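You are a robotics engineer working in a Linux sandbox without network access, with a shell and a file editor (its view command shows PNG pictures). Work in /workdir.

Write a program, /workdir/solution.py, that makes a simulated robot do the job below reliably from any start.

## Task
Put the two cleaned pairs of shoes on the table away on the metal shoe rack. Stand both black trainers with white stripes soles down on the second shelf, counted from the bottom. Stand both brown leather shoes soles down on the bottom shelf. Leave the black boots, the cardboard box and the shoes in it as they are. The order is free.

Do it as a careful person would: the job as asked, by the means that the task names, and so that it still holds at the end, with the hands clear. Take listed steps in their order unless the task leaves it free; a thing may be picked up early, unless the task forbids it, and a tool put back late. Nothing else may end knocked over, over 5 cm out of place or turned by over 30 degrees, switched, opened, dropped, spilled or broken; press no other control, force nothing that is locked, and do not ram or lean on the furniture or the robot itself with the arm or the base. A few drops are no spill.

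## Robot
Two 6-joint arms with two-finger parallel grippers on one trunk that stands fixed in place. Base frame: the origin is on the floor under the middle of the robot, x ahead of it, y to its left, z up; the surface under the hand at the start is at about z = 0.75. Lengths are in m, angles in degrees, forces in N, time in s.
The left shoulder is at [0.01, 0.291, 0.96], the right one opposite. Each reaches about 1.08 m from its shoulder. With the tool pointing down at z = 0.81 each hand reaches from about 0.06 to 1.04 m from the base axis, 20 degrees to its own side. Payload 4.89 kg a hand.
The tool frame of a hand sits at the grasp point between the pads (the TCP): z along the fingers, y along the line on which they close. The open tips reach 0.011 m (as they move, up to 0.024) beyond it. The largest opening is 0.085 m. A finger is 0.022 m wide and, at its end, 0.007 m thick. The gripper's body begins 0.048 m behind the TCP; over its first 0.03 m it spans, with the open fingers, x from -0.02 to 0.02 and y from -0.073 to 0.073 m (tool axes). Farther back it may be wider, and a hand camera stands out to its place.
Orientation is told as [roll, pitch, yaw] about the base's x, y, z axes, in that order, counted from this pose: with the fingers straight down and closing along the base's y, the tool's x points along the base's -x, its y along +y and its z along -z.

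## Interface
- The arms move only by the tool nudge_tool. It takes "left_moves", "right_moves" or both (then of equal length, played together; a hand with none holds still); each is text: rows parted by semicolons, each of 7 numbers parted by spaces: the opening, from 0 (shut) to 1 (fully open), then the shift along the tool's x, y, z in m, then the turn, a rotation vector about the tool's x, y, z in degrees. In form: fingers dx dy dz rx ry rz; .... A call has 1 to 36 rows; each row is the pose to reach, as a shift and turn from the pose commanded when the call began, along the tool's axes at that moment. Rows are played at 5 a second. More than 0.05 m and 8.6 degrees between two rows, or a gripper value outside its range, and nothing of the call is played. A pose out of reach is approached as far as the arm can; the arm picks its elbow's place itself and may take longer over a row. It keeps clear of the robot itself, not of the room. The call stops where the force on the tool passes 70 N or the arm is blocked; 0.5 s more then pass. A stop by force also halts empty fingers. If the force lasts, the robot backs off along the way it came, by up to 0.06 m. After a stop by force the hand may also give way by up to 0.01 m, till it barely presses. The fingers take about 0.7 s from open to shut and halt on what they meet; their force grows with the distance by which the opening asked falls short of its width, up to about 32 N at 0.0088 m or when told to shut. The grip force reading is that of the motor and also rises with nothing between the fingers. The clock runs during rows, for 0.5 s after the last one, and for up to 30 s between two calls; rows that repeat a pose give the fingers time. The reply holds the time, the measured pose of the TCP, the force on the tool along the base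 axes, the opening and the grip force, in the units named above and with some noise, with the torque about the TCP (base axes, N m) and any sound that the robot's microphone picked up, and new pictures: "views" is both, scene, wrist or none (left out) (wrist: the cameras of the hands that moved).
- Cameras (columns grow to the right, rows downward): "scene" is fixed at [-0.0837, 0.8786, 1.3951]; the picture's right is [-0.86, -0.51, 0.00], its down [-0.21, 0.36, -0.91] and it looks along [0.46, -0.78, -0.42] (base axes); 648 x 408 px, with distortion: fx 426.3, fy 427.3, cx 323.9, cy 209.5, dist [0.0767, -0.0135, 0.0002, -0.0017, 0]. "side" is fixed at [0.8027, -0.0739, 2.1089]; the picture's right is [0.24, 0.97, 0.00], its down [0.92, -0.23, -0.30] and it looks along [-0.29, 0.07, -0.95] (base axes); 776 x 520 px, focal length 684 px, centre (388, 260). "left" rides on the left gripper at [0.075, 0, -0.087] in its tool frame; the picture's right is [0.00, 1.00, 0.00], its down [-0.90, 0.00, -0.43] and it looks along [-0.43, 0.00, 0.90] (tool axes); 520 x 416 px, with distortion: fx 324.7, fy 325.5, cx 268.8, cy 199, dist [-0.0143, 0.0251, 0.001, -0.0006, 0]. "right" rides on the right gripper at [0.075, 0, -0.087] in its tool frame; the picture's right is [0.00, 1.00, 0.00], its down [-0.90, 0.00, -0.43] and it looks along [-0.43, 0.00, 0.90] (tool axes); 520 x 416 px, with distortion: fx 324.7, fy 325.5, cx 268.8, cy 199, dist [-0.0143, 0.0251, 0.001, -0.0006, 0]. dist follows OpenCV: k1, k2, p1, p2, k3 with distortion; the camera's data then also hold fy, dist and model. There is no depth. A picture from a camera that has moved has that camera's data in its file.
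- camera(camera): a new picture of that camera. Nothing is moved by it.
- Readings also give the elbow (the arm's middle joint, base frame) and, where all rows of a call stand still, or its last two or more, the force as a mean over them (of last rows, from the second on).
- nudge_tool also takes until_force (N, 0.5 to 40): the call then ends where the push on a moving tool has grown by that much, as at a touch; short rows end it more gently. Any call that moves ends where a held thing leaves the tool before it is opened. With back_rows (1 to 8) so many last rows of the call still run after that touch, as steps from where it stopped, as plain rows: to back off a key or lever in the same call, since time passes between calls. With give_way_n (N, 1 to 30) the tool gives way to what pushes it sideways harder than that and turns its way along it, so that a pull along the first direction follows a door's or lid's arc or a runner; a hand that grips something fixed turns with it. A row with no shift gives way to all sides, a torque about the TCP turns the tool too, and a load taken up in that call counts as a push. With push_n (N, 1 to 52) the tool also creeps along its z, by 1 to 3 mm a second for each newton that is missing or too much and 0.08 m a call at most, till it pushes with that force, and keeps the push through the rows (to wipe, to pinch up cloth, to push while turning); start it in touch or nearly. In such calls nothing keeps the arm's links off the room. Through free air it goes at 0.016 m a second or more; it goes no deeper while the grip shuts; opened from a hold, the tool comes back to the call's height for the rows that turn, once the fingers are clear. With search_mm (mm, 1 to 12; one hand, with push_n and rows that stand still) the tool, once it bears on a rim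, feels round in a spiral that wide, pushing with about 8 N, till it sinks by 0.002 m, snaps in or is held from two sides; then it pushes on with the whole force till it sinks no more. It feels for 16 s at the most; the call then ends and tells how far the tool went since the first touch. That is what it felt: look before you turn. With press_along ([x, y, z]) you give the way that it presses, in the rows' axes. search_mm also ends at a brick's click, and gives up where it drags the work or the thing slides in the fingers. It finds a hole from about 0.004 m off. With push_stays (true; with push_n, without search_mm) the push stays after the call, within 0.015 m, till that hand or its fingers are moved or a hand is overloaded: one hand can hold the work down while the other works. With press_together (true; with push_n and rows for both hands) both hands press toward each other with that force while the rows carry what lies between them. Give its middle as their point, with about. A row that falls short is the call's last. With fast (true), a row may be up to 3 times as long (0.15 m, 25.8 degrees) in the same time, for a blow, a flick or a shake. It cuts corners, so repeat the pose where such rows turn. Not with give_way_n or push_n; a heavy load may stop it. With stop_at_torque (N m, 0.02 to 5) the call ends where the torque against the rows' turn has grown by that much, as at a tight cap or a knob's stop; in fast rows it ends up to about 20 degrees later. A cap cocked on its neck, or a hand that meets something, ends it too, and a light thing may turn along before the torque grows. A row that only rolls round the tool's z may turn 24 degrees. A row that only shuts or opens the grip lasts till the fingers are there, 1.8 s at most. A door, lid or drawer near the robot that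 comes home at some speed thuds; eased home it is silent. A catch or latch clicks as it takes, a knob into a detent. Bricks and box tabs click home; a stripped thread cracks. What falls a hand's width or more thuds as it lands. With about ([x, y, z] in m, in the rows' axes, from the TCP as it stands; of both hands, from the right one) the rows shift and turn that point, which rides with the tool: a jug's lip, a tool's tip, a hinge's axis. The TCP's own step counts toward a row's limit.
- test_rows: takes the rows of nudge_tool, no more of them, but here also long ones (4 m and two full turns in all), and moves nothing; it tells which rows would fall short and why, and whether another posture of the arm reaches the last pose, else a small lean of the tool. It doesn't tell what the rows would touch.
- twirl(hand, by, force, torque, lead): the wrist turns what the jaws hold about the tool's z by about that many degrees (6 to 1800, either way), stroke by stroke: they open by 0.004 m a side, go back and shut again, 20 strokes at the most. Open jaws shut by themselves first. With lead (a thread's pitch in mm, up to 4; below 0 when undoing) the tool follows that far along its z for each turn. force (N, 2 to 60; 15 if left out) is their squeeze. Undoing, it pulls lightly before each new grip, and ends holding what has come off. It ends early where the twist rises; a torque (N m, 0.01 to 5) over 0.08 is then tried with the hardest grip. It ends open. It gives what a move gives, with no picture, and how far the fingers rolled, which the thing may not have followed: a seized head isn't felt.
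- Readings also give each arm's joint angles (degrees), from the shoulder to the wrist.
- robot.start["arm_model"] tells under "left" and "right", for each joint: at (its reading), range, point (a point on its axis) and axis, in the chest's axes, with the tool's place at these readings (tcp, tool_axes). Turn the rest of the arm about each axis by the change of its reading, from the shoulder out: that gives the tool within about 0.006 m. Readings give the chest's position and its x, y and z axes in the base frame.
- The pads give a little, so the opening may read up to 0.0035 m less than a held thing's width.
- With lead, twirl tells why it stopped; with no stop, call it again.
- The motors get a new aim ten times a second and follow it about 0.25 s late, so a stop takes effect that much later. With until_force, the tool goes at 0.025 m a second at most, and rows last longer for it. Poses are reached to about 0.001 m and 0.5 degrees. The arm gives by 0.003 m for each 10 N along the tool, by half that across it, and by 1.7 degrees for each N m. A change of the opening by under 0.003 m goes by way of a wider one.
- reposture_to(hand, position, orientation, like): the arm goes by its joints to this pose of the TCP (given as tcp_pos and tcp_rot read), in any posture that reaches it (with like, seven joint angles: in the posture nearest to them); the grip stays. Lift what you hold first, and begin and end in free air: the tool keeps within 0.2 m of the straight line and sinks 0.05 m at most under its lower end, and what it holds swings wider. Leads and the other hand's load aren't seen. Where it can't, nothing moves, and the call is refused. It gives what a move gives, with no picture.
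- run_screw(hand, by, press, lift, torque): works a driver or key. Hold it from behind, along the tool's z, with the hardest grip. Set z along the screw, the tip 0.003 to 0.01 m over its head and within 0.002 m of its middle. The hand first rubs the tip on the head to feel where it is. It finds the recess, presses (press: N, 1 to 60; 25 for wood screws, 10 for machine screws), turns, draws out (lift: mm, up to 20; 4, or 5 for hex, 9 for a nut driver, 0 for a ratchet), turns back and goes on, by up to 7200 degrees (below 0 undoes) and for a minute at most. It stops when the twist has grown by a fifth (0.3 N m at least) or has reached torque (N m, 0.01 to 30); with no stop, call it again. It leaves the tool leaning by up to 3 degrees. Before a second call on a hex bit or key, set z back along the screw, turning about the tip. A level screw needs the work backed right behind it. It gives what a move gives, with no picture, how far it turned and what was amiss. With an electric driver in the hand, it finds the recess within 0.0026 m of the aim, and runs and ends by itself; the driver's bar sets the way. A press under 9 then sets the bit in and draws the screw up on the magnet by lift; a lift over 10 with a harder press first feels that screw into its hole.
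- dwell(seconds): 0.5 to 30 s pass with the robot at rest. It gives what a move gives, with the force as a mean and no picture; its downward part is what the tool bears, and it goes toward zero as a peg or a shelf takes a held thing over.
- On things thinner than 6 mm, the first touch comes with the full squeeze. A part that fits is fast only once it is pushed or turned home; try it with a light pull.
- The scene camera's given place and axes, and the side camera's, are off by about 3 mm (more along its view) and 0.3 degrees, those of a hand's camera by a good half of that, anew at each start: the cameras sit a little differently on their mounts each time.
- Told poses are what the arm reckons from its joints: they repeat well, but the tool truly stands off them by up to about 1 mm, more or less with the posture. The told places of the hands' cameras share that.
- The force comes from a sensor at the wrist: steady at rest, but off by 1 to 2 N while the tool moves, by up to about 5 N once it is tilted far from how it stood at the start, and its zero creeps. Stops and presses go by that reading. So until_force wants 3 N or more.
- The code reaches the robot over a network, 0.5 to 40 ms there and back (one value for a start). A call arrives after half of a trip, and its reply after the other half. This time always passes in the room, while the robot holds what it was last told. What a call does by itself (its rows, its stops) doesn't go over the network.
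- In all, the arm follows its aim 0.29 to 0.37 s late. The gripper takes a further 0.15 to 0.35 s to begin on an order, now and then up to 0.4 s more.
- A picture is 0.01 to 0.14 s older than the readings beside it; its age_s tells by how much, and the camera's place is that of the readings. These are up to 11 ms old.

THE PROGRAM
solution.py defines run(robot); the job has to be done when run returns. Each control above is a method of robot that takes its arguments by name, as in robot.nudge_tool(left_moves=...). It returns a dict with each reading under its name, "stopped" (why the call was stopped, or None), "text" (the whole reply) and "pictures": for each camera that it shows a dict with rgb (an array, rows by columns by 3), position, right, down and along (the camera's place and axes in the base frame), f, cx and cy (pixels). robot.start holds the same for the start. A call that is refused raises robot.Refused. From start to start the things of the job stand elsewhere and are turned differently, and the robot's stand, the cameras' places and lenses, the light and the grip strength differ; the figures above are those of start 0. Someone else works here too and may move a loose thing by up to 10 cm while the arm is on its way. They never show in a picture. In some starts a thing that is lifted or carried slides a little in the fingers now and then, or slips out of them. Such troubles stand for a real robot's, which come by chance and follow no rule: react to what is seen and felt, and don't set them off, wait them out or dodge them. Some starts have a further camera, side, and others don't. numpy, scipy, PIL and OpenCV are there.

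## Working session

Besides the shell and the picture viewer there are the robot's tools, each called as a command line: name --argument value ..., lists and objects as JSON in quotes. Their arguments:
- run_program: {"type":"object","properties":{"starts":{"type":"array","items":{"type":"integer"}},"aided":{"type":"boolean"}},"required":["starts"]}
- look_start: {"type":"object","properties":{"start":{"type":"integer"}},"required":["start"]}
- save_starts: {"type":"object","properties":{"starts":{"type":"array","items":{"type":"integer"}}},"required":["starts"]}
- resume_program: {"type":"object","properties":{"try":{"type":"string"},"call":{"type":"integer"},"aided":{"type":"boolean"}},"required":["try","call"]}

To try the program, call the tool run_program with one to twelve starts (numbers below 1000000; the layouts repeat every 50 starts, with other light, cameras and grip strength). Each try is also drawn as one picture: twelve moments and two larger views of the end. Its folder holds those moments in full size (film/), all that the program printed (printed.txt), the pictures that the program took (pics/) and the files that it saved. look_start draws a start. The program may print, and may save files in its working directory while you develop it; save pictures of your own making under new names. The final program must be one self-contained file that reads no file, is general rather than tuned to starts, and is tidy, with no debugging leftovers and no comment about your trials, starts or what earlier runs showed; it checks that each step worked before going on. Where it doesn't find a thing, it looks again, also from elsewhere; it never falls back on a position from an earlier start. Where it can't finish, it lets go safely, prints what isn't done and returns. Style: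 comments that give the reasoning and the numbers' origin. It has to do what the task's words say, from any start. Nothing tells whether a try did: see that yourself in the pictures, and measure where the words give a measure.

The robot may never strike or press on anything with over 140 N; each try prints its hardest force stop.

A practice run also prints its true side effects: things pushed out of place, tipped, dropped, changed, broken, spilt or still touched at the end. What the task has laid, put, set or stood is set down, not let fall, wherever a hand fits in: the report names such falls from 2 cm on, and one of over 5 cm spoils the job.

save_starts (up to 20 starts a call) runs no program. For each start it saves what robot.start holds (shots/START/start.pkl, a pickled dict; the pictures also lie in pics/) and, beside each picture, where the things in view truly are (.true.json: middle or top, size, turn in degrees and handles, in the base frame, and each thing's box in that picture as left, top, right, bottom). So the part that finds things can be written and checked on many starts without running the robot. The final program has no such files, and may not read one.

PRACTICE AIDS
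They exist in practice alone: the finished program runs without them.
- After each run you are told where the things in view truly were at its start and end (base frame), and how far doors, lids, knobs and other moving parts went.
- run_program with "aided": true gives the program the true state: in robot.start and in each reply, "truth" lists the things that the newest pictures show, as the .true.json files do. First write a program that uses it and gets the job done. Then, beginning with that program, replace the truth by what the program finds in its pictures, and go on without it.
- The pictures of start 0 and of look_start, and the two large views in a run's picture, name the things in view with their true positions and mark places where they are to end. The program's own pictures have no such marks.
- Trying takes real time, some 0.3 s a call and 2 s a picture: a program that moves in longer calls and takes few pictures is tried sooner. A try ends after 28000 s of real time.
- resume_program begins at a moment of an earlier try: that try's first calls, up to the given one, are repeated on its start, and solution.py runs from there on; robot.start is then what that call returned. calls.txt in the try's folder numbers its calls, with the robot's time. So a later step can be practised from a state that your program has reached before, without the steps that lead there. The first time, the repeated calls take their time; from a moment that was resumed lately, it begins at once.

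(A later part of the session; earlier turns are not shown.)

run_program --starts '[30,31,32,33,34,35,36,37,38,39,40,41]' --aided false

```text
start 30: the program ran to its end; ended at 853 s after 322 calls; force stops 0; side effects: none; picture: runs/021_start30/film.png
truly, at the start (base frame, m): black trainer middle [0.723, 0.085, 0.811], turned -76.0 degrees; second rack shelf top [0.948, -0.077, 1.046], turned -90.0 degrees; black trainer middle [0.478, 0.238, 0.811], turned -1.0 degrees; leather shoe middle [0.491, -0.038, 0.792], turned -67.0 degrees; bottom rack shelf top [0.948, -0.077, 0.871], turned -90.0 degrees; leather shoe middle [0.645, -0.302, 0.792], turned 0.0 degrees
truly, at the end (base frame, m): black trainer middle [0.942, -0.04, 1.107], turned -3.0 degrees; second rack shelf top [0.948, -0.077, 1.046], turned -90.0 degrees; black trainer middle [0.942, 0.127, 1.107], turned 3.0 degrees; leather shoe middle [0.93, 0.051, 0.913], turned -3.0 degrees; bottom rack shelf top [0.948, -0.077, 0.871], turned -90.0 degrees; leather shoe middle [0.929, -0.107, 0.913], turned 3.0 degrees
truly, parts that move: front box flap turns from -245 (shut) to 0 (open) degrees: 0.1 at the start, 0.1 to 0.1 on the way, 0.1 at the end; right box flap turns from -255 (shut) to 0 (open) degrees: 0.1 at the start, 0.1 to 0.1 on the way, 0.1 at the end; scrubber handle turns from 0 (shut) to 80 (open) degrees: 14.9 at the start, 14.8 to 14.9 on the way, 14.8 at the end; back box flap turns from -95 (shut) to 0 (open) degrees: 0 at the start, 0 to 0 on the way, 0 at the end
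Setback: the shoe has slid in the fingers.
Setback: the shoe has slid in the fingers.
Setback: the shoe is no longer where it was seen.
Setback: the shoe has slid in the fingers.
Done: 2 of 2 trainers are on the second shelf.
Done: 2 of 2 leather shoes are on the bottom shelf.

start 31: the program ran to its end; ended at 678 s after 269 calls; force stops 0; side effects: none; picture: runs/021_start31/film.png
truly, at the start (base frame, m): black trainer middle [0.773, 0.135, 0.811], turned -76.0 degrees; second rack shelf top [0.998, -0.027, 1.046], turned -90.0 degrees; black trainer middle [0.577, 0.064, 0.811], turned 90.0 degrees; leather shoe middle [0.54, -0.151, 0.792], turned 0.0 degrees; bottom rack shelf top [0.998, -0.027, 0.871], turned -90.0 degrees; leather shoe middle [0.695, -0.252, 0.792], turned 0.0 degrees
truly, at the end (base frame, m): black trainer middle [0.994, 0.004, 1.107], turned 5.0 degrees; second rack shelf top [0.998, -0.027, 1.046], turned -90.0 degrees; black trainer middle [0.995, 0.161, 1.107], turned 0.0 degrees; leather shoe middle [0.983, -0.077, 0.913], turned -3.0 degrees; bottom rack shelf top [0.998, -0.027, 0.871], turned -90.0 degrees; leather shoe middle [0.984, -0.246, 0.913], turned -1.0 degrees
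truly, parts that move: front box flap turns from -245 (shut) to 0 (open) degrees: 0.1 at the start, 0.1 to 0.1 on the way, 0.1 at the end; right box flap turns from -255 (shut) to 0 (open) degrees: 0.1 at the start, 0.1 to 0.1 on the way, 0.1 at the end; back box flap turns from -95 (shut) to 0 (open) degrees: 0 at the start, 0 to 0 on the way, 0 at the end; scrubber handle turns from 0 (shut) to 80 (open) degrees: 14.9 at the start, 14.9 to 14.9 on the way, 14.9 at the end
Setback: the shoe is no longer where it was seen.
Setback: the left arm was stopped: stopped in row 17 (left hand): the held thing left the tool; the commanded pose is now the measured one.
Setback: the left arm was stopped: stopped in row 14 (left hand): the held thing left the tool; the commanded pose is now the measured one.
Done: 2 of 2 trainers are on the second shelf.
Done: 2 of 2 leather shoes are on the bottom shelf.

start 32: the program ran to its end; ended at 520 s after 197 calls; force stops 0; side effects: none; picture: runs/021_start32/film.png
truly, at the start (base frame, m): black trainer middle [0.723, 0.185, 0.811], turned -76.0 degrees; second rack shelf top [0.948, 0.023, 1.046], turned -90.0 degrees; black trainer middle [0.516, 0.173, 0.811], turned 81.0 degrees; leather shoe middle [0.49, -0.101, 0.792], turned 0.0 degrees; bottom rack shelf top [0.948, 0.023, 0.871], turned -90.0 degrees; leather shoe middle [0.645, -0.202, 0.792], turned 0.0 degrees
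truly, at the end (base frame, m): black trainer middle [0.945, 0.061, 1.107], turned 5.0 degrees; second rack shelf top [0.948, 0.023, 1.046], turned -90.0 degrees; black trainer middle [0.944, 0.218, 1.107], turned 3.0 degrees; leather shoe middle [0.934, -0.028, 0.913], turned -4.0 degrees; bottom rack shelf top [0.948, 0.023, 0.871], turned -90.0 degrees; leather shoe middle [0.935, -0.192, 0.913], turned 0.0 degrees
truly, parts that move: front box flap turns from -245 (shut) to 0 (open) degrees: 0.1 at the start, 0.1 to 0.1 on the way, 0.1 at the end; right box flap turns from -255 (shut) to 0 (open) degrees: 0.1 at the start, 0.1 to 0.1 on the way, 0.1 at the end; back box flap turns from -95 (shut) to 0 (open) degrees: 0 at the start, 0 to 0 on the way, 0 at the end
Done: 2 of 2 trainers are on the second shelf.
Done: 2 of 2 leather shoes are on the bottom shelf.

start 33: the program ran to its end; ended at 669 s after 265 calls; force stops 0; side effects: none; picture: runs/021_start33/film.png
truly, at the start (base frame, m): black trainer middle [0.723, 0.135, 0.811], turned -76.0 degrees; second rack shelf top [0.948, -0.027, 1.046], turned -90.0 degrees; black trainer middle [0.477, 0.261, 0.811], turned -133.0 degrees; leather shoe middle [0.49, -0.151, 0.792], turned 0.0 degrees; bottom rack shelf top [0.948, -0.027, 0.871], turned -90.0 degrees; leather shoe middle [0.645, -0.252, 0.792], turned 0.0 degrees
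truly, at the end (base frame, m): black trainer middle [0.941, 0.014, 1.107], turned 4.0 degrees; second rack shelf top [0.948, -0.026, 1.046], turned -90.0 degrees; black trainer middle [0.941, 0.173, 1.107], turned 3.0 degrees; leather shoe middle [0.93, -0.067, 0.913], turned 0.0 degrees; bottom rack shelf top [0.948, -0.026, 0.871], turned -90.0 degrees; leather shoe middle [0.929, 0.102, 0.913], turned 3.0 degrees
truly, parts that move: front box flap turns from -245 (shut) to 0 (open) degrees: 0.1 at the start, 0.1 to 0.1 on the way, 0.1 at the end; right box flap turns from -255 (shut) to 0 (open) degrees: 0.1 at the start, 0.1 to 0.1 on the way, 0.1 at the end; scrubber handle turns from 0 (shut) to 80 (open) degrees: 14.9 at the start, 14.9 to 14.9 on the way, 14.9 at the end; back box flap turns from -95 (shut) to 0 (open) degrees: 0 at the start, 0 to 0 on the way, 0 at the end
Setback: the shoe has slid in the fingers.
Setback: the left arm was stopped: stopped in row 13 (left hand): the held thing left the tool; the commanded pose is now the measured one.
Done: 2 of 2 trainers are on the second shelf.
Done: 2 of 2 leather shoes are on the bottom shelf.

start 34: the program ran to its end; ended at 693 s after 253 calls; force stops 0; side effects: none; picture: runs/021_start34/film.png
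truly, at the start (base frame, m): black trainer middle [0.773, 0.135, 0.811], turned -76.0 degrees; second rack shelf top [0.998, -0.027, 1.046], turned -90.0 degrees; black trainer middle [0.498, 0.237, 0.811], turned -106.0 degrees; leather shoe middle [0.54, -0.151, 0.792], turned 0.0 degrees; bottom rack shelf top [0.998, -0.027, 0.871], turned -90.0 degrees; leather shoe middle [0.689, -0.295, 0.792], turned 172.0 degrees
truly, at the end (base frame, m): black trainer middle [0.993, 0.011, 1.107], turned 4.0 degrees; second rack shelf top [0.998, -0.027, 1.046], turned -90.0 degrees; black trainer middle [0.994, 0.168, 1.107], turned 1.0 degrees; leather shoe middle [0.982, -0.068, 0.913], turned 0.0 degrees; bottom rack shelf top [0.998, -0.027, 0.871], turned -90.0 degrees; leather shoe middle [0.98, -0.228, 0.913], turned 1.0 degrees
truly, parts that move: front box flap turns from -245 (shut) to 0 (open) degrees: 0.1 at the start, 0.1 to 0.1 on the way, 0.1 at the end; right box flap turns from -255 (shut) to 0 (open) degrees: 0.1 at the start, 0.1 to 0.1 on the way, 0.1 at the end; scrubber handle turns from 0 (shut) to 80 (open) degrees: 14.9 at the start, 14.9 to 14.9 on the way, 14.9 at the end; back box flap turns from -95 (shut) to 0 (open) degrees: 0 at the start, 0 to 0 on the way, 0 at the end
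Setback: the fingers didn't close on the collar.
Done: 2 of 2 trainers are on the second shelf.
Done: 2 of 2 leather shoes are on the bottom shelf.

start 35: the program ran to its end; ended at 540 s after 211 calls; force stops 0; side effects: none; picture: runs/021_start35/film.png
truly, at the start (base frame, m): black trainer middle [0.675, 0.006, 0.811], turned -90.0 degrees; second rack shelf top [0.948, -0.077, 1.046], turned -90.0 degrees; black trainer middle [0.484, 0.32, 0.811], turned -8.0 degrees; leather shoe middle [0.49, -0.201, 0.792], turned 0.0 degrees; bottom rack shelf top [0.948, -0.077, 0.871], turned -90.0 degrees; leather shoe middle [0.645, -0.302, 0.792], turned 0.0 degrees
truly, at the end (base frame, m): black trainer middle [0.942, -0.038, 1.107], turned 4.0 degrees; second rack shelf top [0.948, -0.077, 1.046], turned -90.0 degrees; black trainer middle [0.942, 0.118, 1.107], turned 2.0 degrees; leather shoe middle [0.93, -0.124, 0.913], turned -3.0 degrees; bottom rack shelf top [0.948, -0.077, 0.871], turned -90.0 degrees; leather shoe middle [0.93, 0.039, 0.913], turned 0.0 degrees
truly, parts that move: front box flap turns from -245 (shut) to 0 (open) degrees: 0.1 at the start, 0.1 to 0.1 on the way, 0.1 at the end; right box flap turns from -255 (shut) to 0 (open) degrees: 0.1 at the start, 0.1 to 0.1 on the way, 0.1 at the end; scrubber handle turns from 0 (shut) to 80 (open) degrees: 14.9 at the start, 14.9 to 14.9 on the way, 14.9 at the end; back box flap turns from -95 (shut) to 0 (open) degrees: 0 at the start, 0 to 0 on the way, 0 at the end
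Done: 2 of 2 trainers are on the second shelf.
Done: 2 of 2 leather shoes are on the bottom shelf.

start 36: the program ran to its end; ended at 698 s after 268 calls; force stops 0; side effects: none; picture: runs/021_start36/film.png
truly, at the start (base frame, m): black trainer middle [0.769, 0.087, 0.811], turned 89.0 degrees; second rack shelf top [1.048, -0.077, 1.046], turned -90.0 degrees; black trainer middle [0.579, 0.295, 0.811], turned -3.0 degrees; leather shoe middle [0.656, -0.157, 0.792], turned 164.0 degrees; bottom rack shelf top [1.048, -0.077, 0.871], turned -90.0 degrees; leather shoe middle [0.745, -0.302, 0.792], turned 0.0 degrees
truly, at the end (base frame, m): black trainer middle [1.041, 0.126, 1.107], turned 4.0 degrees; second rack shelf top [1.048, -0.076, 1.046], turned -90.0 degrees; black trainer middle [1.041, -0.047, 1.107], turned 3.0 degrees; leather shoe middle [1.03, 0.041, 0.913], turned -5.0 degrees; bottom rack shelf top [1.048, -0.076, 0.871], turned -90.0 degrees; leather shoe middle [1.027, -0.116, 0.913], turned 1.0 degrees
truly, parts that move: front box flap turns from -245 (shut) to 0 (open) degrees: 0.1 at the start, 0.1 to 0.1 on the way, 0.1 at the end; right box flap turns from -255 (shut) to 0 (open) degrees: 0.1 at the start, 0.1 to 0.1 on the way, 0.1 at the end; scrubber handle turns from 0 (shut) to 80 (open) degrees: 14.9 at the start, 14.9 to 14.9 on the way, 14.9 at the end; back box flap turns from -95 (shut) to 0 (open) degrees: 0 at the start, 0 to 0 on the way, 0 at the end
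Setback: the shoe is no longer where it was seen.
Done: 2 of 2 trainers are on the second shelf.
Done: 2 of 2 leather shoes are on the bottom shelf.

start 37: the program ran to its end; ended at 521 s after 195 calls; force stops 0; side effects: none; picture: runs/021_start37/film.png
truly, at the start (base frame, m): black trainer middle [0.773, 0.135, 0.811], turned -76.0 degrees; second rack shelf top [0.998, -0.027, 1.046], turned -90.0 degrees; black trainer middle [0.51, 0.32, 0.811], turned 108.0 degrees; leather shoe middle [0.512, -0.04, 0.792], turned 73.0 degrees; bottom rack shelf top [0.998, -0.027, 0.871], turned -90.0 degrees; leather shoe middle [0.695, -0.252, 0.792], turned 0.0 degrees
truly, at the end (base frame, m): black trainer middle [0.989, 0.013, 1.107], turned 4.0 degrees; second rack shelf top [0.998, -0.027, 1.046], turned -90.0 degrees; black trainer middle [0.99, 0.169, 1.107], turned 3.0 degrees; leather shoe middle [0.979, -0.074, 0.913], turned -2.0 degrees; bottom rack shelf top [0.998, -0.027, 0.871], turned -90.0 degrees; leather shoe middle [0.978, -0.24, 0.913], turned 0.0 degrees
truly, parts that move: front box flap turns from -245 (shut) to 0 (open) degrees: 0.1 at the start, 0.1 to 0.1 on the way, 0.1 at the end; right box flap turns from -255 (shut) to 0 (open) degrees: 0.1 at the start, 0.1 to 0.1 on the way, 0.1 at the end; scrubber handle turns from 0 (shut) to 80 (open) degrees: 14.9 at the start, 14.9 to 14.9 on the way, 14.9 at the end; back box flap turns from -95 (shut) to 0 (open) degrees: 0 at the start, 0 to 0 on the way, 0 at the end
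Done: 2 of 2 trainers are on the second shelf.
Done: 2 of 2 leather shoes are on the bottom shelf.

start 38: the program ran to its end; ended at 652 s after 234 calls; force stops 0; side effects: none; picture: runs/021_start38/film.png
truly, at the start (base frame, m): black trainer middle [0.823, 0.085, 0.811], turned -76.0 degrees; second rack shelf top [1.048, -0.077, 1.046], turned -90.0 degrees; black trainer middle [0.562, 0.218, 0.811], turned -65.0 degrees; leather shoe middle [0.59, -0.159, 0.792], turned 10.0 degrees; bottom rack shelf top [1.048, -0.077, 0.871], turned -90.0 degrees; leather shoe middle [0.745, -0.302, 0.792], turned 0.0 degrees
truly, at the end (base frame, m): black trainer middle [1.043, -0.04, 1.107], turned 4.0 degrees; second rack shelf top [1.048, -0.077, 1.046], turned -90.0 degrees; black trainer middle [1.046, 0.119, 1.107], turned 3.0 degrees; leather shoe middle [1.03, -0.125, 0.913], turned -3.0 degrees; bottom rack shelf top [1.048, -0.077, 0.871], turned -90.0 degrees; leather shoe middle [1.032, 0.047, 0.913], turned 3.0 degrees
truly, parts that move: front box flap turns from -245 (shut) to 0 (open) degrees: 0.1 at the start, 0.1 to 0.1 on the way, 0.1 at the end; right box flap turns from -255 (shut) to 0 (open) degrees: 0.1 at the start, 0.1 to 0.1 on the way, 0.1 at the end; scrubber handle turns from 0 (shut) to 80 (open) degrees: 14.9 at the start, 14.9 to 14.9 on the way, 14.9 at the end; back box flap turns from -95 (shut) to 0 (open) degrees: 0 at the start, 0 to 0 on the way, 0 at the end
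Setback: the shoe has slid in the fingers.
Done: 2 of 2 trainers are on the second shelf.
Done: 2 of 2 leather shoes are on the bottom shelf.

start 39: the program ran to its end; ended at 681 s after 252 calls; force stops 0; side effects: none; picture: runs/021_start39/film.png
truly, at the start (base frame, m): black trainer middle [0.823, 0.085, 0.811], turned -76.0 degrees; second rack shelf top [1.048, -0.077, 1.046], turned -90.0 degrees; black trainer middle [0.587, 0.014, 0.811], turned -21.0 degrees; leather shoe middle [0.59, -0.201, 0.792], turned 0.0 degrees; bottom rack shelf top [1.048, -0.077, 0.871], turned -90.0 degrees; leather shoe middle [0.745, -0.302, 0.792], turned 0.0 degrees
truly, at the end (base frame, m): black trainer middle [1.042, -0.04, 1.107], turned 2.0 degrees; second rack shelf top [1.048, -0.077, 1.046], turned -90.0 degrees; black trainer middle [1.044, 0.12, 1.107], turned 2.0 degrees; leather shoe middle [1.03, -0.119, 0.913], turned 0.0 degrees; bottom rack shelf top [1.048, -0.077, 0.871], turned -90.0 degrees; leather shoe middle [1.03, 0.046, 0.913], turned 1.0 degrees
truly, parts that move: front box flap turns from -245 (shut) to 0 (open) degrees: 0.1 at the start, 0.1 to 0.1 on the way, 0.1 at the end; right box flap turns from -255 (shut) to 0 (open) degrees: 0.1 at the start, 0.1 to 0.1 on the way, 0.1 at the end; back box flap turns from -95 (shut) to 0 (open) degrees: 0 at the start, 0 to 0 on the way, 0 at the end
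Setback: the shoe is no longer where it was seen.
Setback: the shoe has slid in the fingers.
Done: 2 of 2 trainers are on the second shelf.
Done: 2 of 2 leather shoes are on the bottom shelf.

start 40: the program ran to its end; ended at 609 s after 225 calls; force stops 0; side effects: none; picture: runs/021_start40/film.png
truly, at the start (base frame, m): black trainer middle [0.707, 0.041, 0.811], turned -85.0 degrees; second rack shelf top [0.998, -0.077, 1.046], turned -90.0 degrees; black trainer middle [0.507, -0.002, 0.811], turned -70.0 degrees; leather shoe middle [0.54, -0.201, 0.792], turned 0.0 degrees; bottom rack shelf top [0.998, -0.077, 0.871], turned -90.0 degrees; leather shoe middle [0.696, -0.339, 0.792], turned -173.0 degrees
truly, at the end (base frame, m): black trainer middle [0.991, 0.121, 1.107], turned 1.0 degrees; second rack shelf top [0.998, -0.077, 1.046], turned -90.0 degrees; black trainer middle [0.991, -0.043, 1.107], turned 4.0 degrees; leather shoe middle [0.979, -0.291, 0.913], turned -3.0 degrees; bottom rack shelf top [0.998, -0.077, 0.871], turned -90.0 degrees; leather shoe middle [0.979, -0.148, 0.913], turned -2.0 degrees
truly, parts that move: front box flap turns from -245 (shut) to 0 (open) degrees: 0.1 at the start, 0.1 to 0.1 on the way, 0.1 at the end; right box flap turns from -255 (shut) to 0 (open) degrees: 0.1 at the start, 0.1 to 0.1 on the way, 0.1 at the end
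Setback: the fingers met something above the collar.
Done: 2 of 2 trainers are on the second shelf.
Done: 2 of 2 leather shoes are on the bottom shelf.

start 41: the program ran to its end; ended at 636 s after 252 calls; force stops 0; side effects: none; picture: runs/021_start41/film.png
truly, at the start (base frame, m): black trainer middle [0.723, 0.135, 0.811], turned -76.0 degrees; second rack shelf top [0.948, -0.027, 1.046], turned -90.0 degrees; black trainer middle [0.478, 0.253, 0.811], turned -49.0 degrees; leather shoe middle [0.469, -0.048, 0.792], turned -119.0 degrees; bottom rack shelf top [0.948, -0.027, 0.871], turned -90.0 degrees; leather shoe middle [0.645, -0.252, 0.792], turned 0.0 degrees; front box flap middle [0.68, 0.535, 0.954], turned to 0.1 degrees (shut -245.0, open 0.0)
truly, at the end (base frame, m): black trainer middle [0.94, 0.006, 1.107], turned 3.0 degrees; second rack shelf top [0.948, -0.027, 1.046], turned -90.0 degrees; black trainer middle [0.94, 0.164, 1.107], turned 0.0 degrees; leather shoe middle [0.928, -0.069, 0.913], turned 0.0 degrees; bottom rack shelf top [0.948, -0.027, 0.871], turned -90.0 degrees; leather shoe middle [0.927, -0.231, 0.913], turned 1.0 degrees
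truly, parts that move: front box flap turns from -245 (shut) to 0 (open) degrees: 0.1 at the start, 0.1 to 0.1 on the way, 0.1 at the end; right box flap turns from -255 (shut) to 0 (open) degrees: 0.1 at the start, 0.1 to 0.1 on the way, 0.1 at the end; back box flap turns from -95 (shut) to 0 (open) degrees: 0 at the start, 0 to 0 on the way, 0 at the end
Setback: the shoe has slid in the fingers.
Setback: the left arm was stopped: stopped in row 11 (left hand): the held thing left the tool; the commanded pose is now the measured one.
Done: 2 of 2 trainers are on the second shelf.
Done: 2 of 2 leather shoes are on the bottom shelf.
```

```bash
cd /workdir; ls runs/021_start31 runs/021_start31/film; cat runs/021_start31/printed.txt; cat runs/021_start*/printed.txt | sort | uniq -c; cmp solution.py <(cat bak/src_021/p[0-9]*.py) && echo same
```

```text
runs/021_start31:
calls.txt
film
film.png
pics
printed.txt
solution.py

runs/021_start31/film:
00_0s.png
01_25s.png
02_56s.png
03_94s.png
04_121s.png
05_167s.png
06_213s.png
07_272s.png
08_343s.png
09_450s.png
10_557s.png
11_678s.png
Setback: the shoe is no longer where it was seen.
Setback: the left arm was stopped: stopped in row 17 (left hand): the held thing left the tool; the commanded pose is now the measured one.
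Setback: the left arm was stopped: stopped in row 14 (left hand): the held thing left the tool; the commanded pose is now the measured one.
Done: 2 of 2 trainers are on the second shelf.
Done: 2 of 2 leather shoes are on the bottom shelf.
     12 Done: 2 of 2 leather shoes are on the bottom shelf.
     12 Done: 2 of 2 trainers are on the second shelf.
      1 Setback: the fingers didn't close on the collar.
      1 Setback: the fingers met something above the collar.
      1 Setback: the left arm was stopped: stopped in row 11 (left hand): the held thing left the tool; the commanded pose is now the measured one.
      1 Setback: the left arm was stopped: stopped in row 13 (left hand): the held thing left the tool; the commanded pose is now the measured one.
      1 Setback: the left arm was stopped: stopped in row 14 (left hand): the held thing left the tool; the commanded pose is now the measured one.
      1 Setback: the left arm was stopped: stopped in row 17 (left hand): the held thing left the tool; the commanded pose is now the measured one.
      7 Setback: the shoe has slid in the fingers.
      4 Setback: the shoe is no longer where it was seen.
same
```

View /workdir/runs/021_start31/film.png

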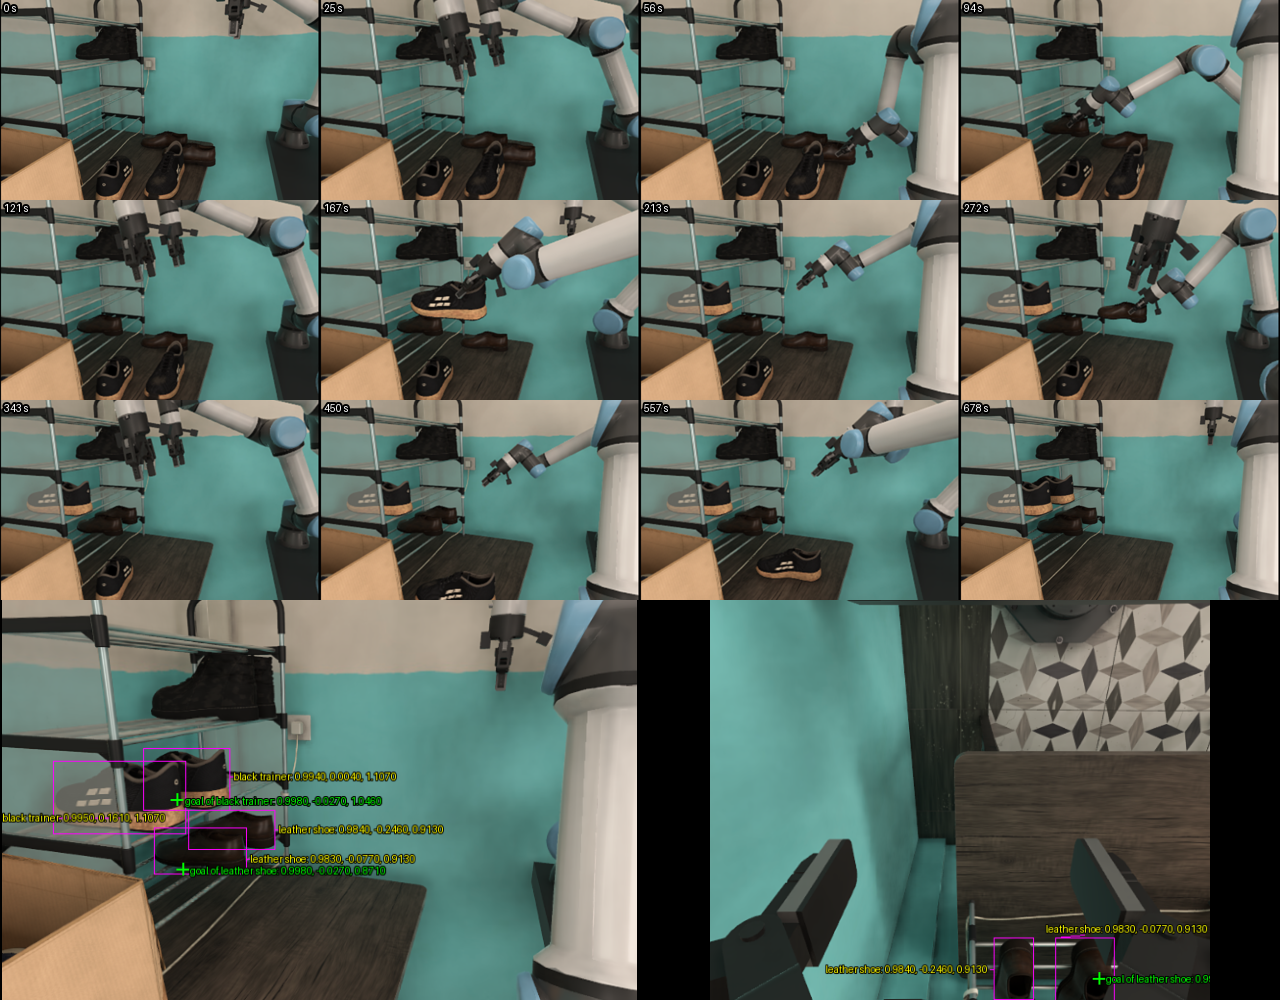

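```bash
cd /workdir; python3 - <<'E'
import glob,cv2,numpy as np
ims=[]
for s in range(30,42):
    f=sorted(glob.glob(f'runs/021_start{s}/film/11_*.png'))[0]
    im=cv2.imread(f); im=(255*(im/255.)**0.7).astype(np.uint8); im=cv2.resize(im,(540,340),interpolation=cv2.INTER_AREA)
    cv2.putText(im,str(s),(480,30),0,1,(0,255,255),2); ims.append(im)
cv2.imwrite('pics/final_ends.png',np.vstack([np.hstack(ims[i:i+3]) for i in range(0,12,3)]))
E
for s in 31 33 41; do echo == $s; grep -n -i -E "left the tool|thud|stopped" runs/021_start$s/calls.txt | cut -c1-220 | head -5; done; head -3 runs/021_start31/calls.txt | cut -c1-200; sed -n 1,45p solution.py; grep -n -i -E "open\(|pickle|\.load\(|truth|trial|start [0-9]|run [0-9]|debug|TODO" solution.py; grep -n "print(" solution.py
```

```text
== 31
== 33
== 41
1 2.7 s nudge_tool
2 5.4 s nudge_tool
3 5.5 s camera
"""Puts two pairs of shoes from the table onto the shoe rack: trainers on the second shelf, leather shoes below.

The hand cameras find the rack by its tubes, and each shoe by its colours and by fitting a model of its edges.
A shoe is pinched at the side of its collar and slid heel last onto its shelf, lowered until it bears, and
pushed in flush. Where the gripper has no room for that, the shoe is first turned or dragged on the table;
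one that has fallen over is rolled back onto its sole. Every move is planned against a model of the arms and
the room. After every move all four shoes are looked for again, so a shoe that somebody has moved, or that
has slid or slipped out of the fingers, just leads to a new plan.
"""

import itertools
from dataclasses import dataclass

import cv2
import numpy as np
from scipy.interpolate import PchipInterpolator
from scipy.ndimage import gaussian_filter1d, maximum_filter
from scipy.spatial.transform import Rotation

TABLE = 0.75                # height of the table top, given with the robot
HANDS = ("left", "right")
OTHER = {"left": "right", "right": "left"}


# --------------------------------------------------------------------------
# Poses: 4 x 4 matrices, lengths in m, angles in degrees
# --------------------------------------------------------------------------

def frame(position=(0, 0, 0), rotation=np.eye(3)):
    pose = np.eye(4)
    pose[:3, :3], pose[:3, 3] = rotation, position
    return pose


def shift(x=0.0, y=0.0, z=0.0):
    return frame((x, y, z))


def turn(axis, degrees):
    c, s = np.cos(np.radians(degrees)), np.sin(np.radians(degrees))
    i, j = {"x": (1, 2), "y": (2, 0), "z": (0, 1)}[axis]
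    pose = np.eye(4)
    pose[i, i], pose[i, j], pose[j, i], pose[j, j] = c, -s, s, c
    return pose

1118:    def to_open(self, shoe, tried=()):
1546:            print(f"Setback: {setback}.")
1555:            print("The shoe rack wasn't found.")
1559:        print(f"Setback: {setback}.")
1562:        print(f"{'Done' if count == 2 else 'Not done'}: {count} of 2 {name} shelf.")
```

View /workdir/pics/final_ends.png

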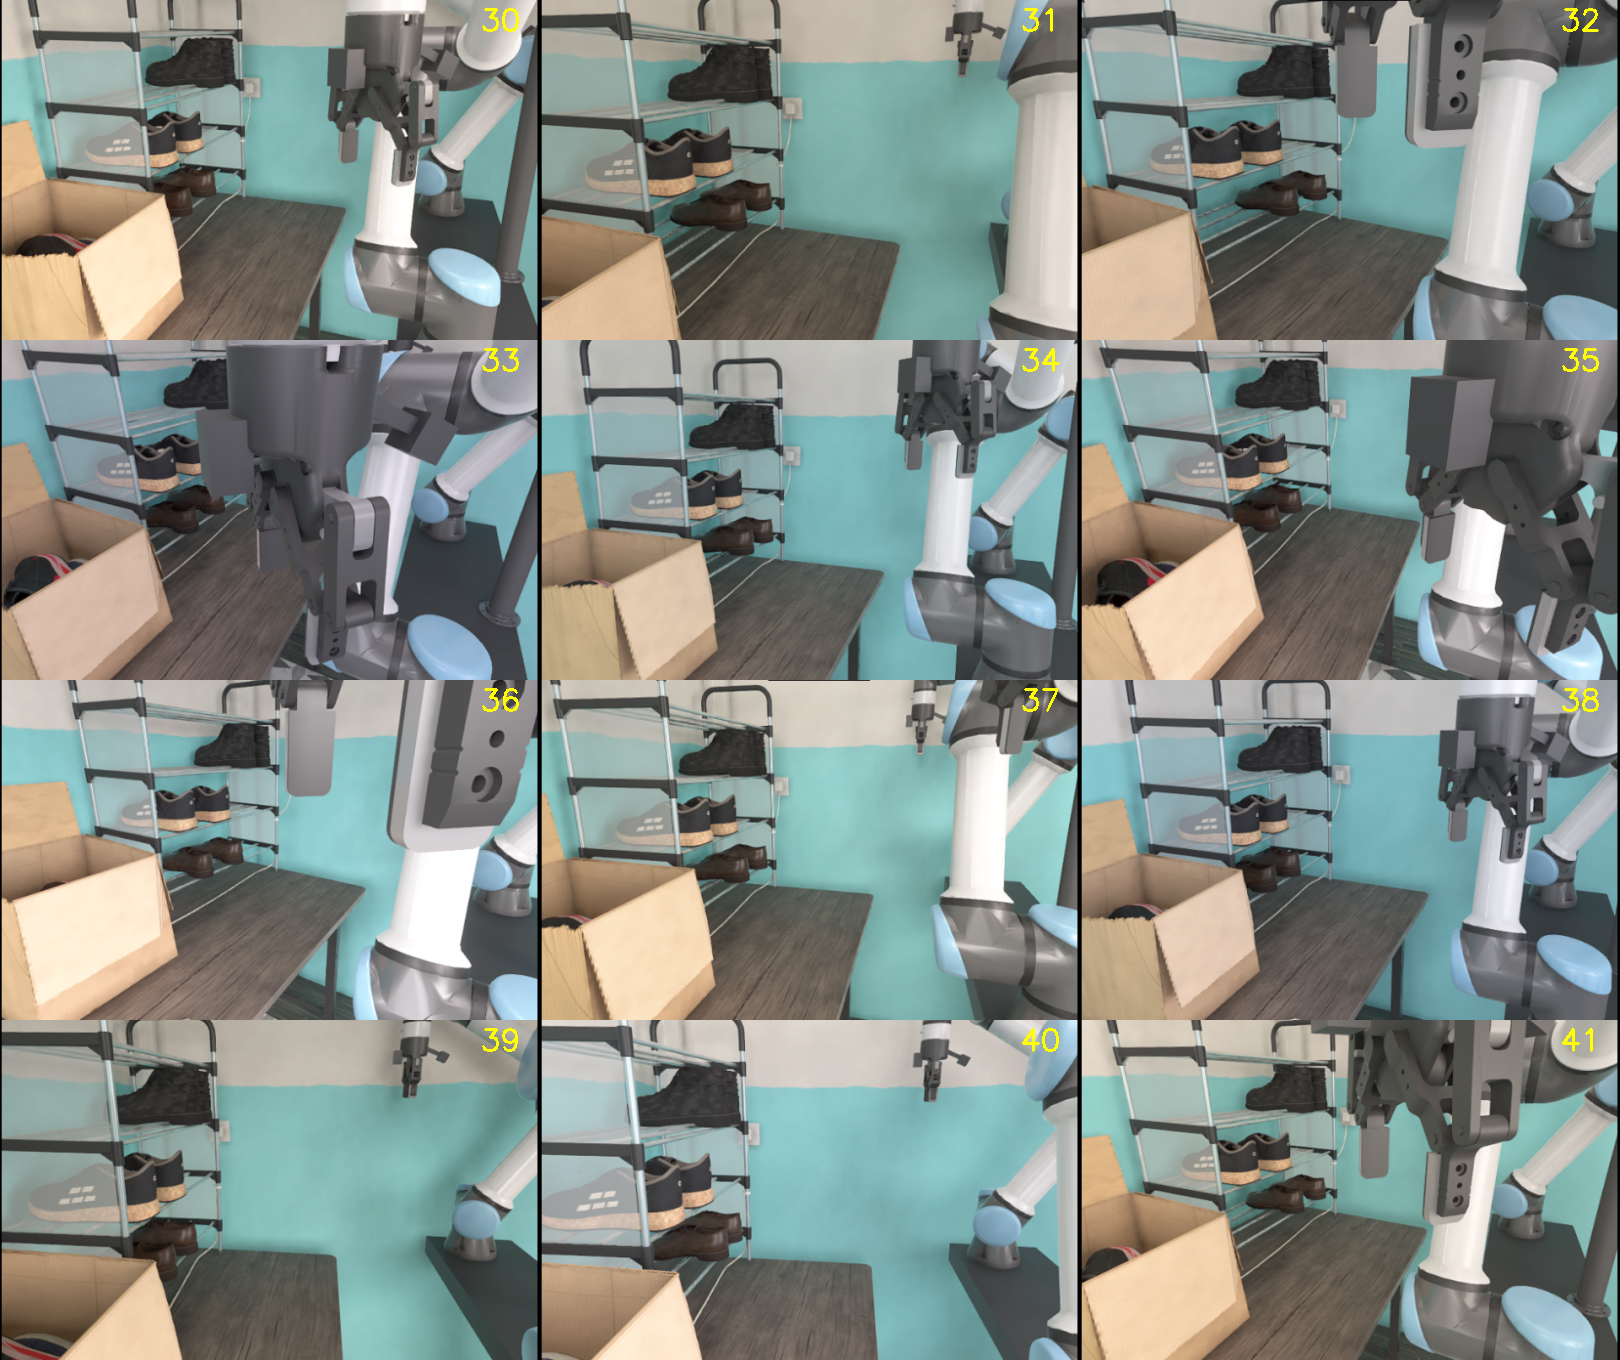

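View /workdir/runs/021_start33/film.png

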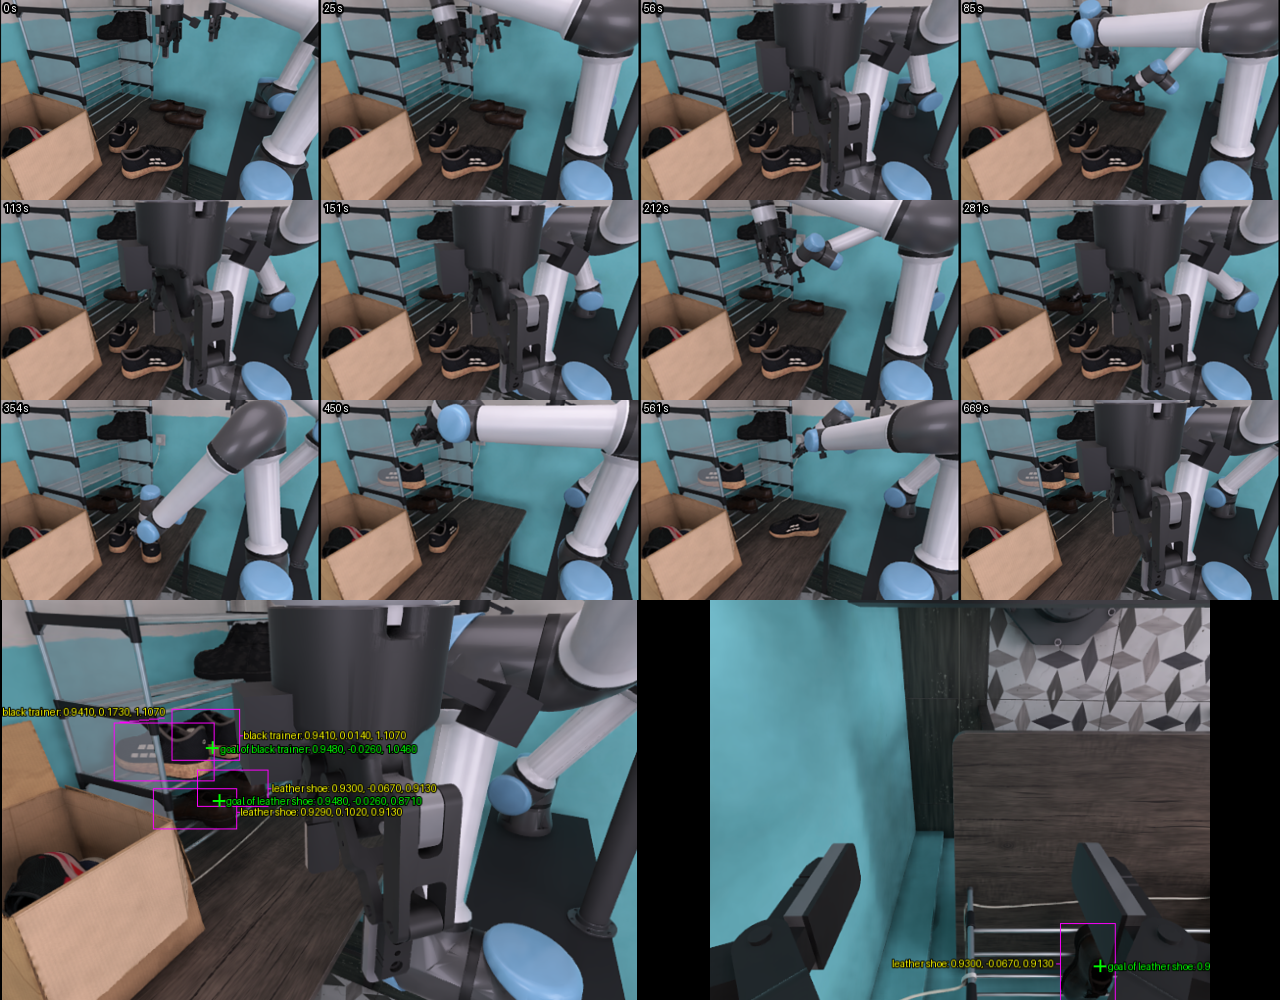

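View /workdir/runs/021_start41/film.png

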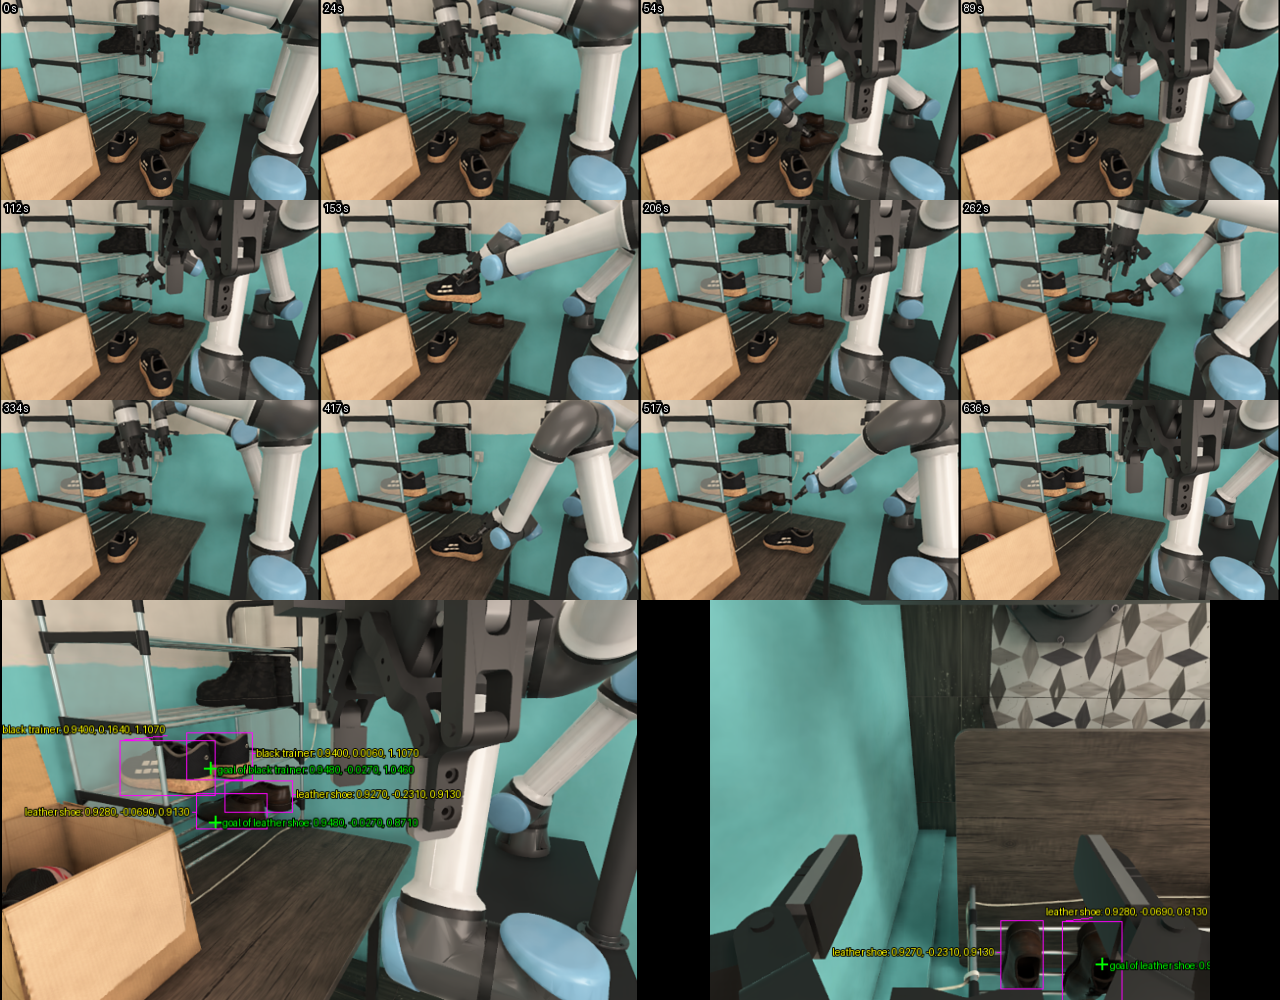

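```bash
cd /workdir; cmp solution.py runs/021_start41/solution.py && echo "solution.py is the version that was run"
```

```text
solution.py is the version that was run
```

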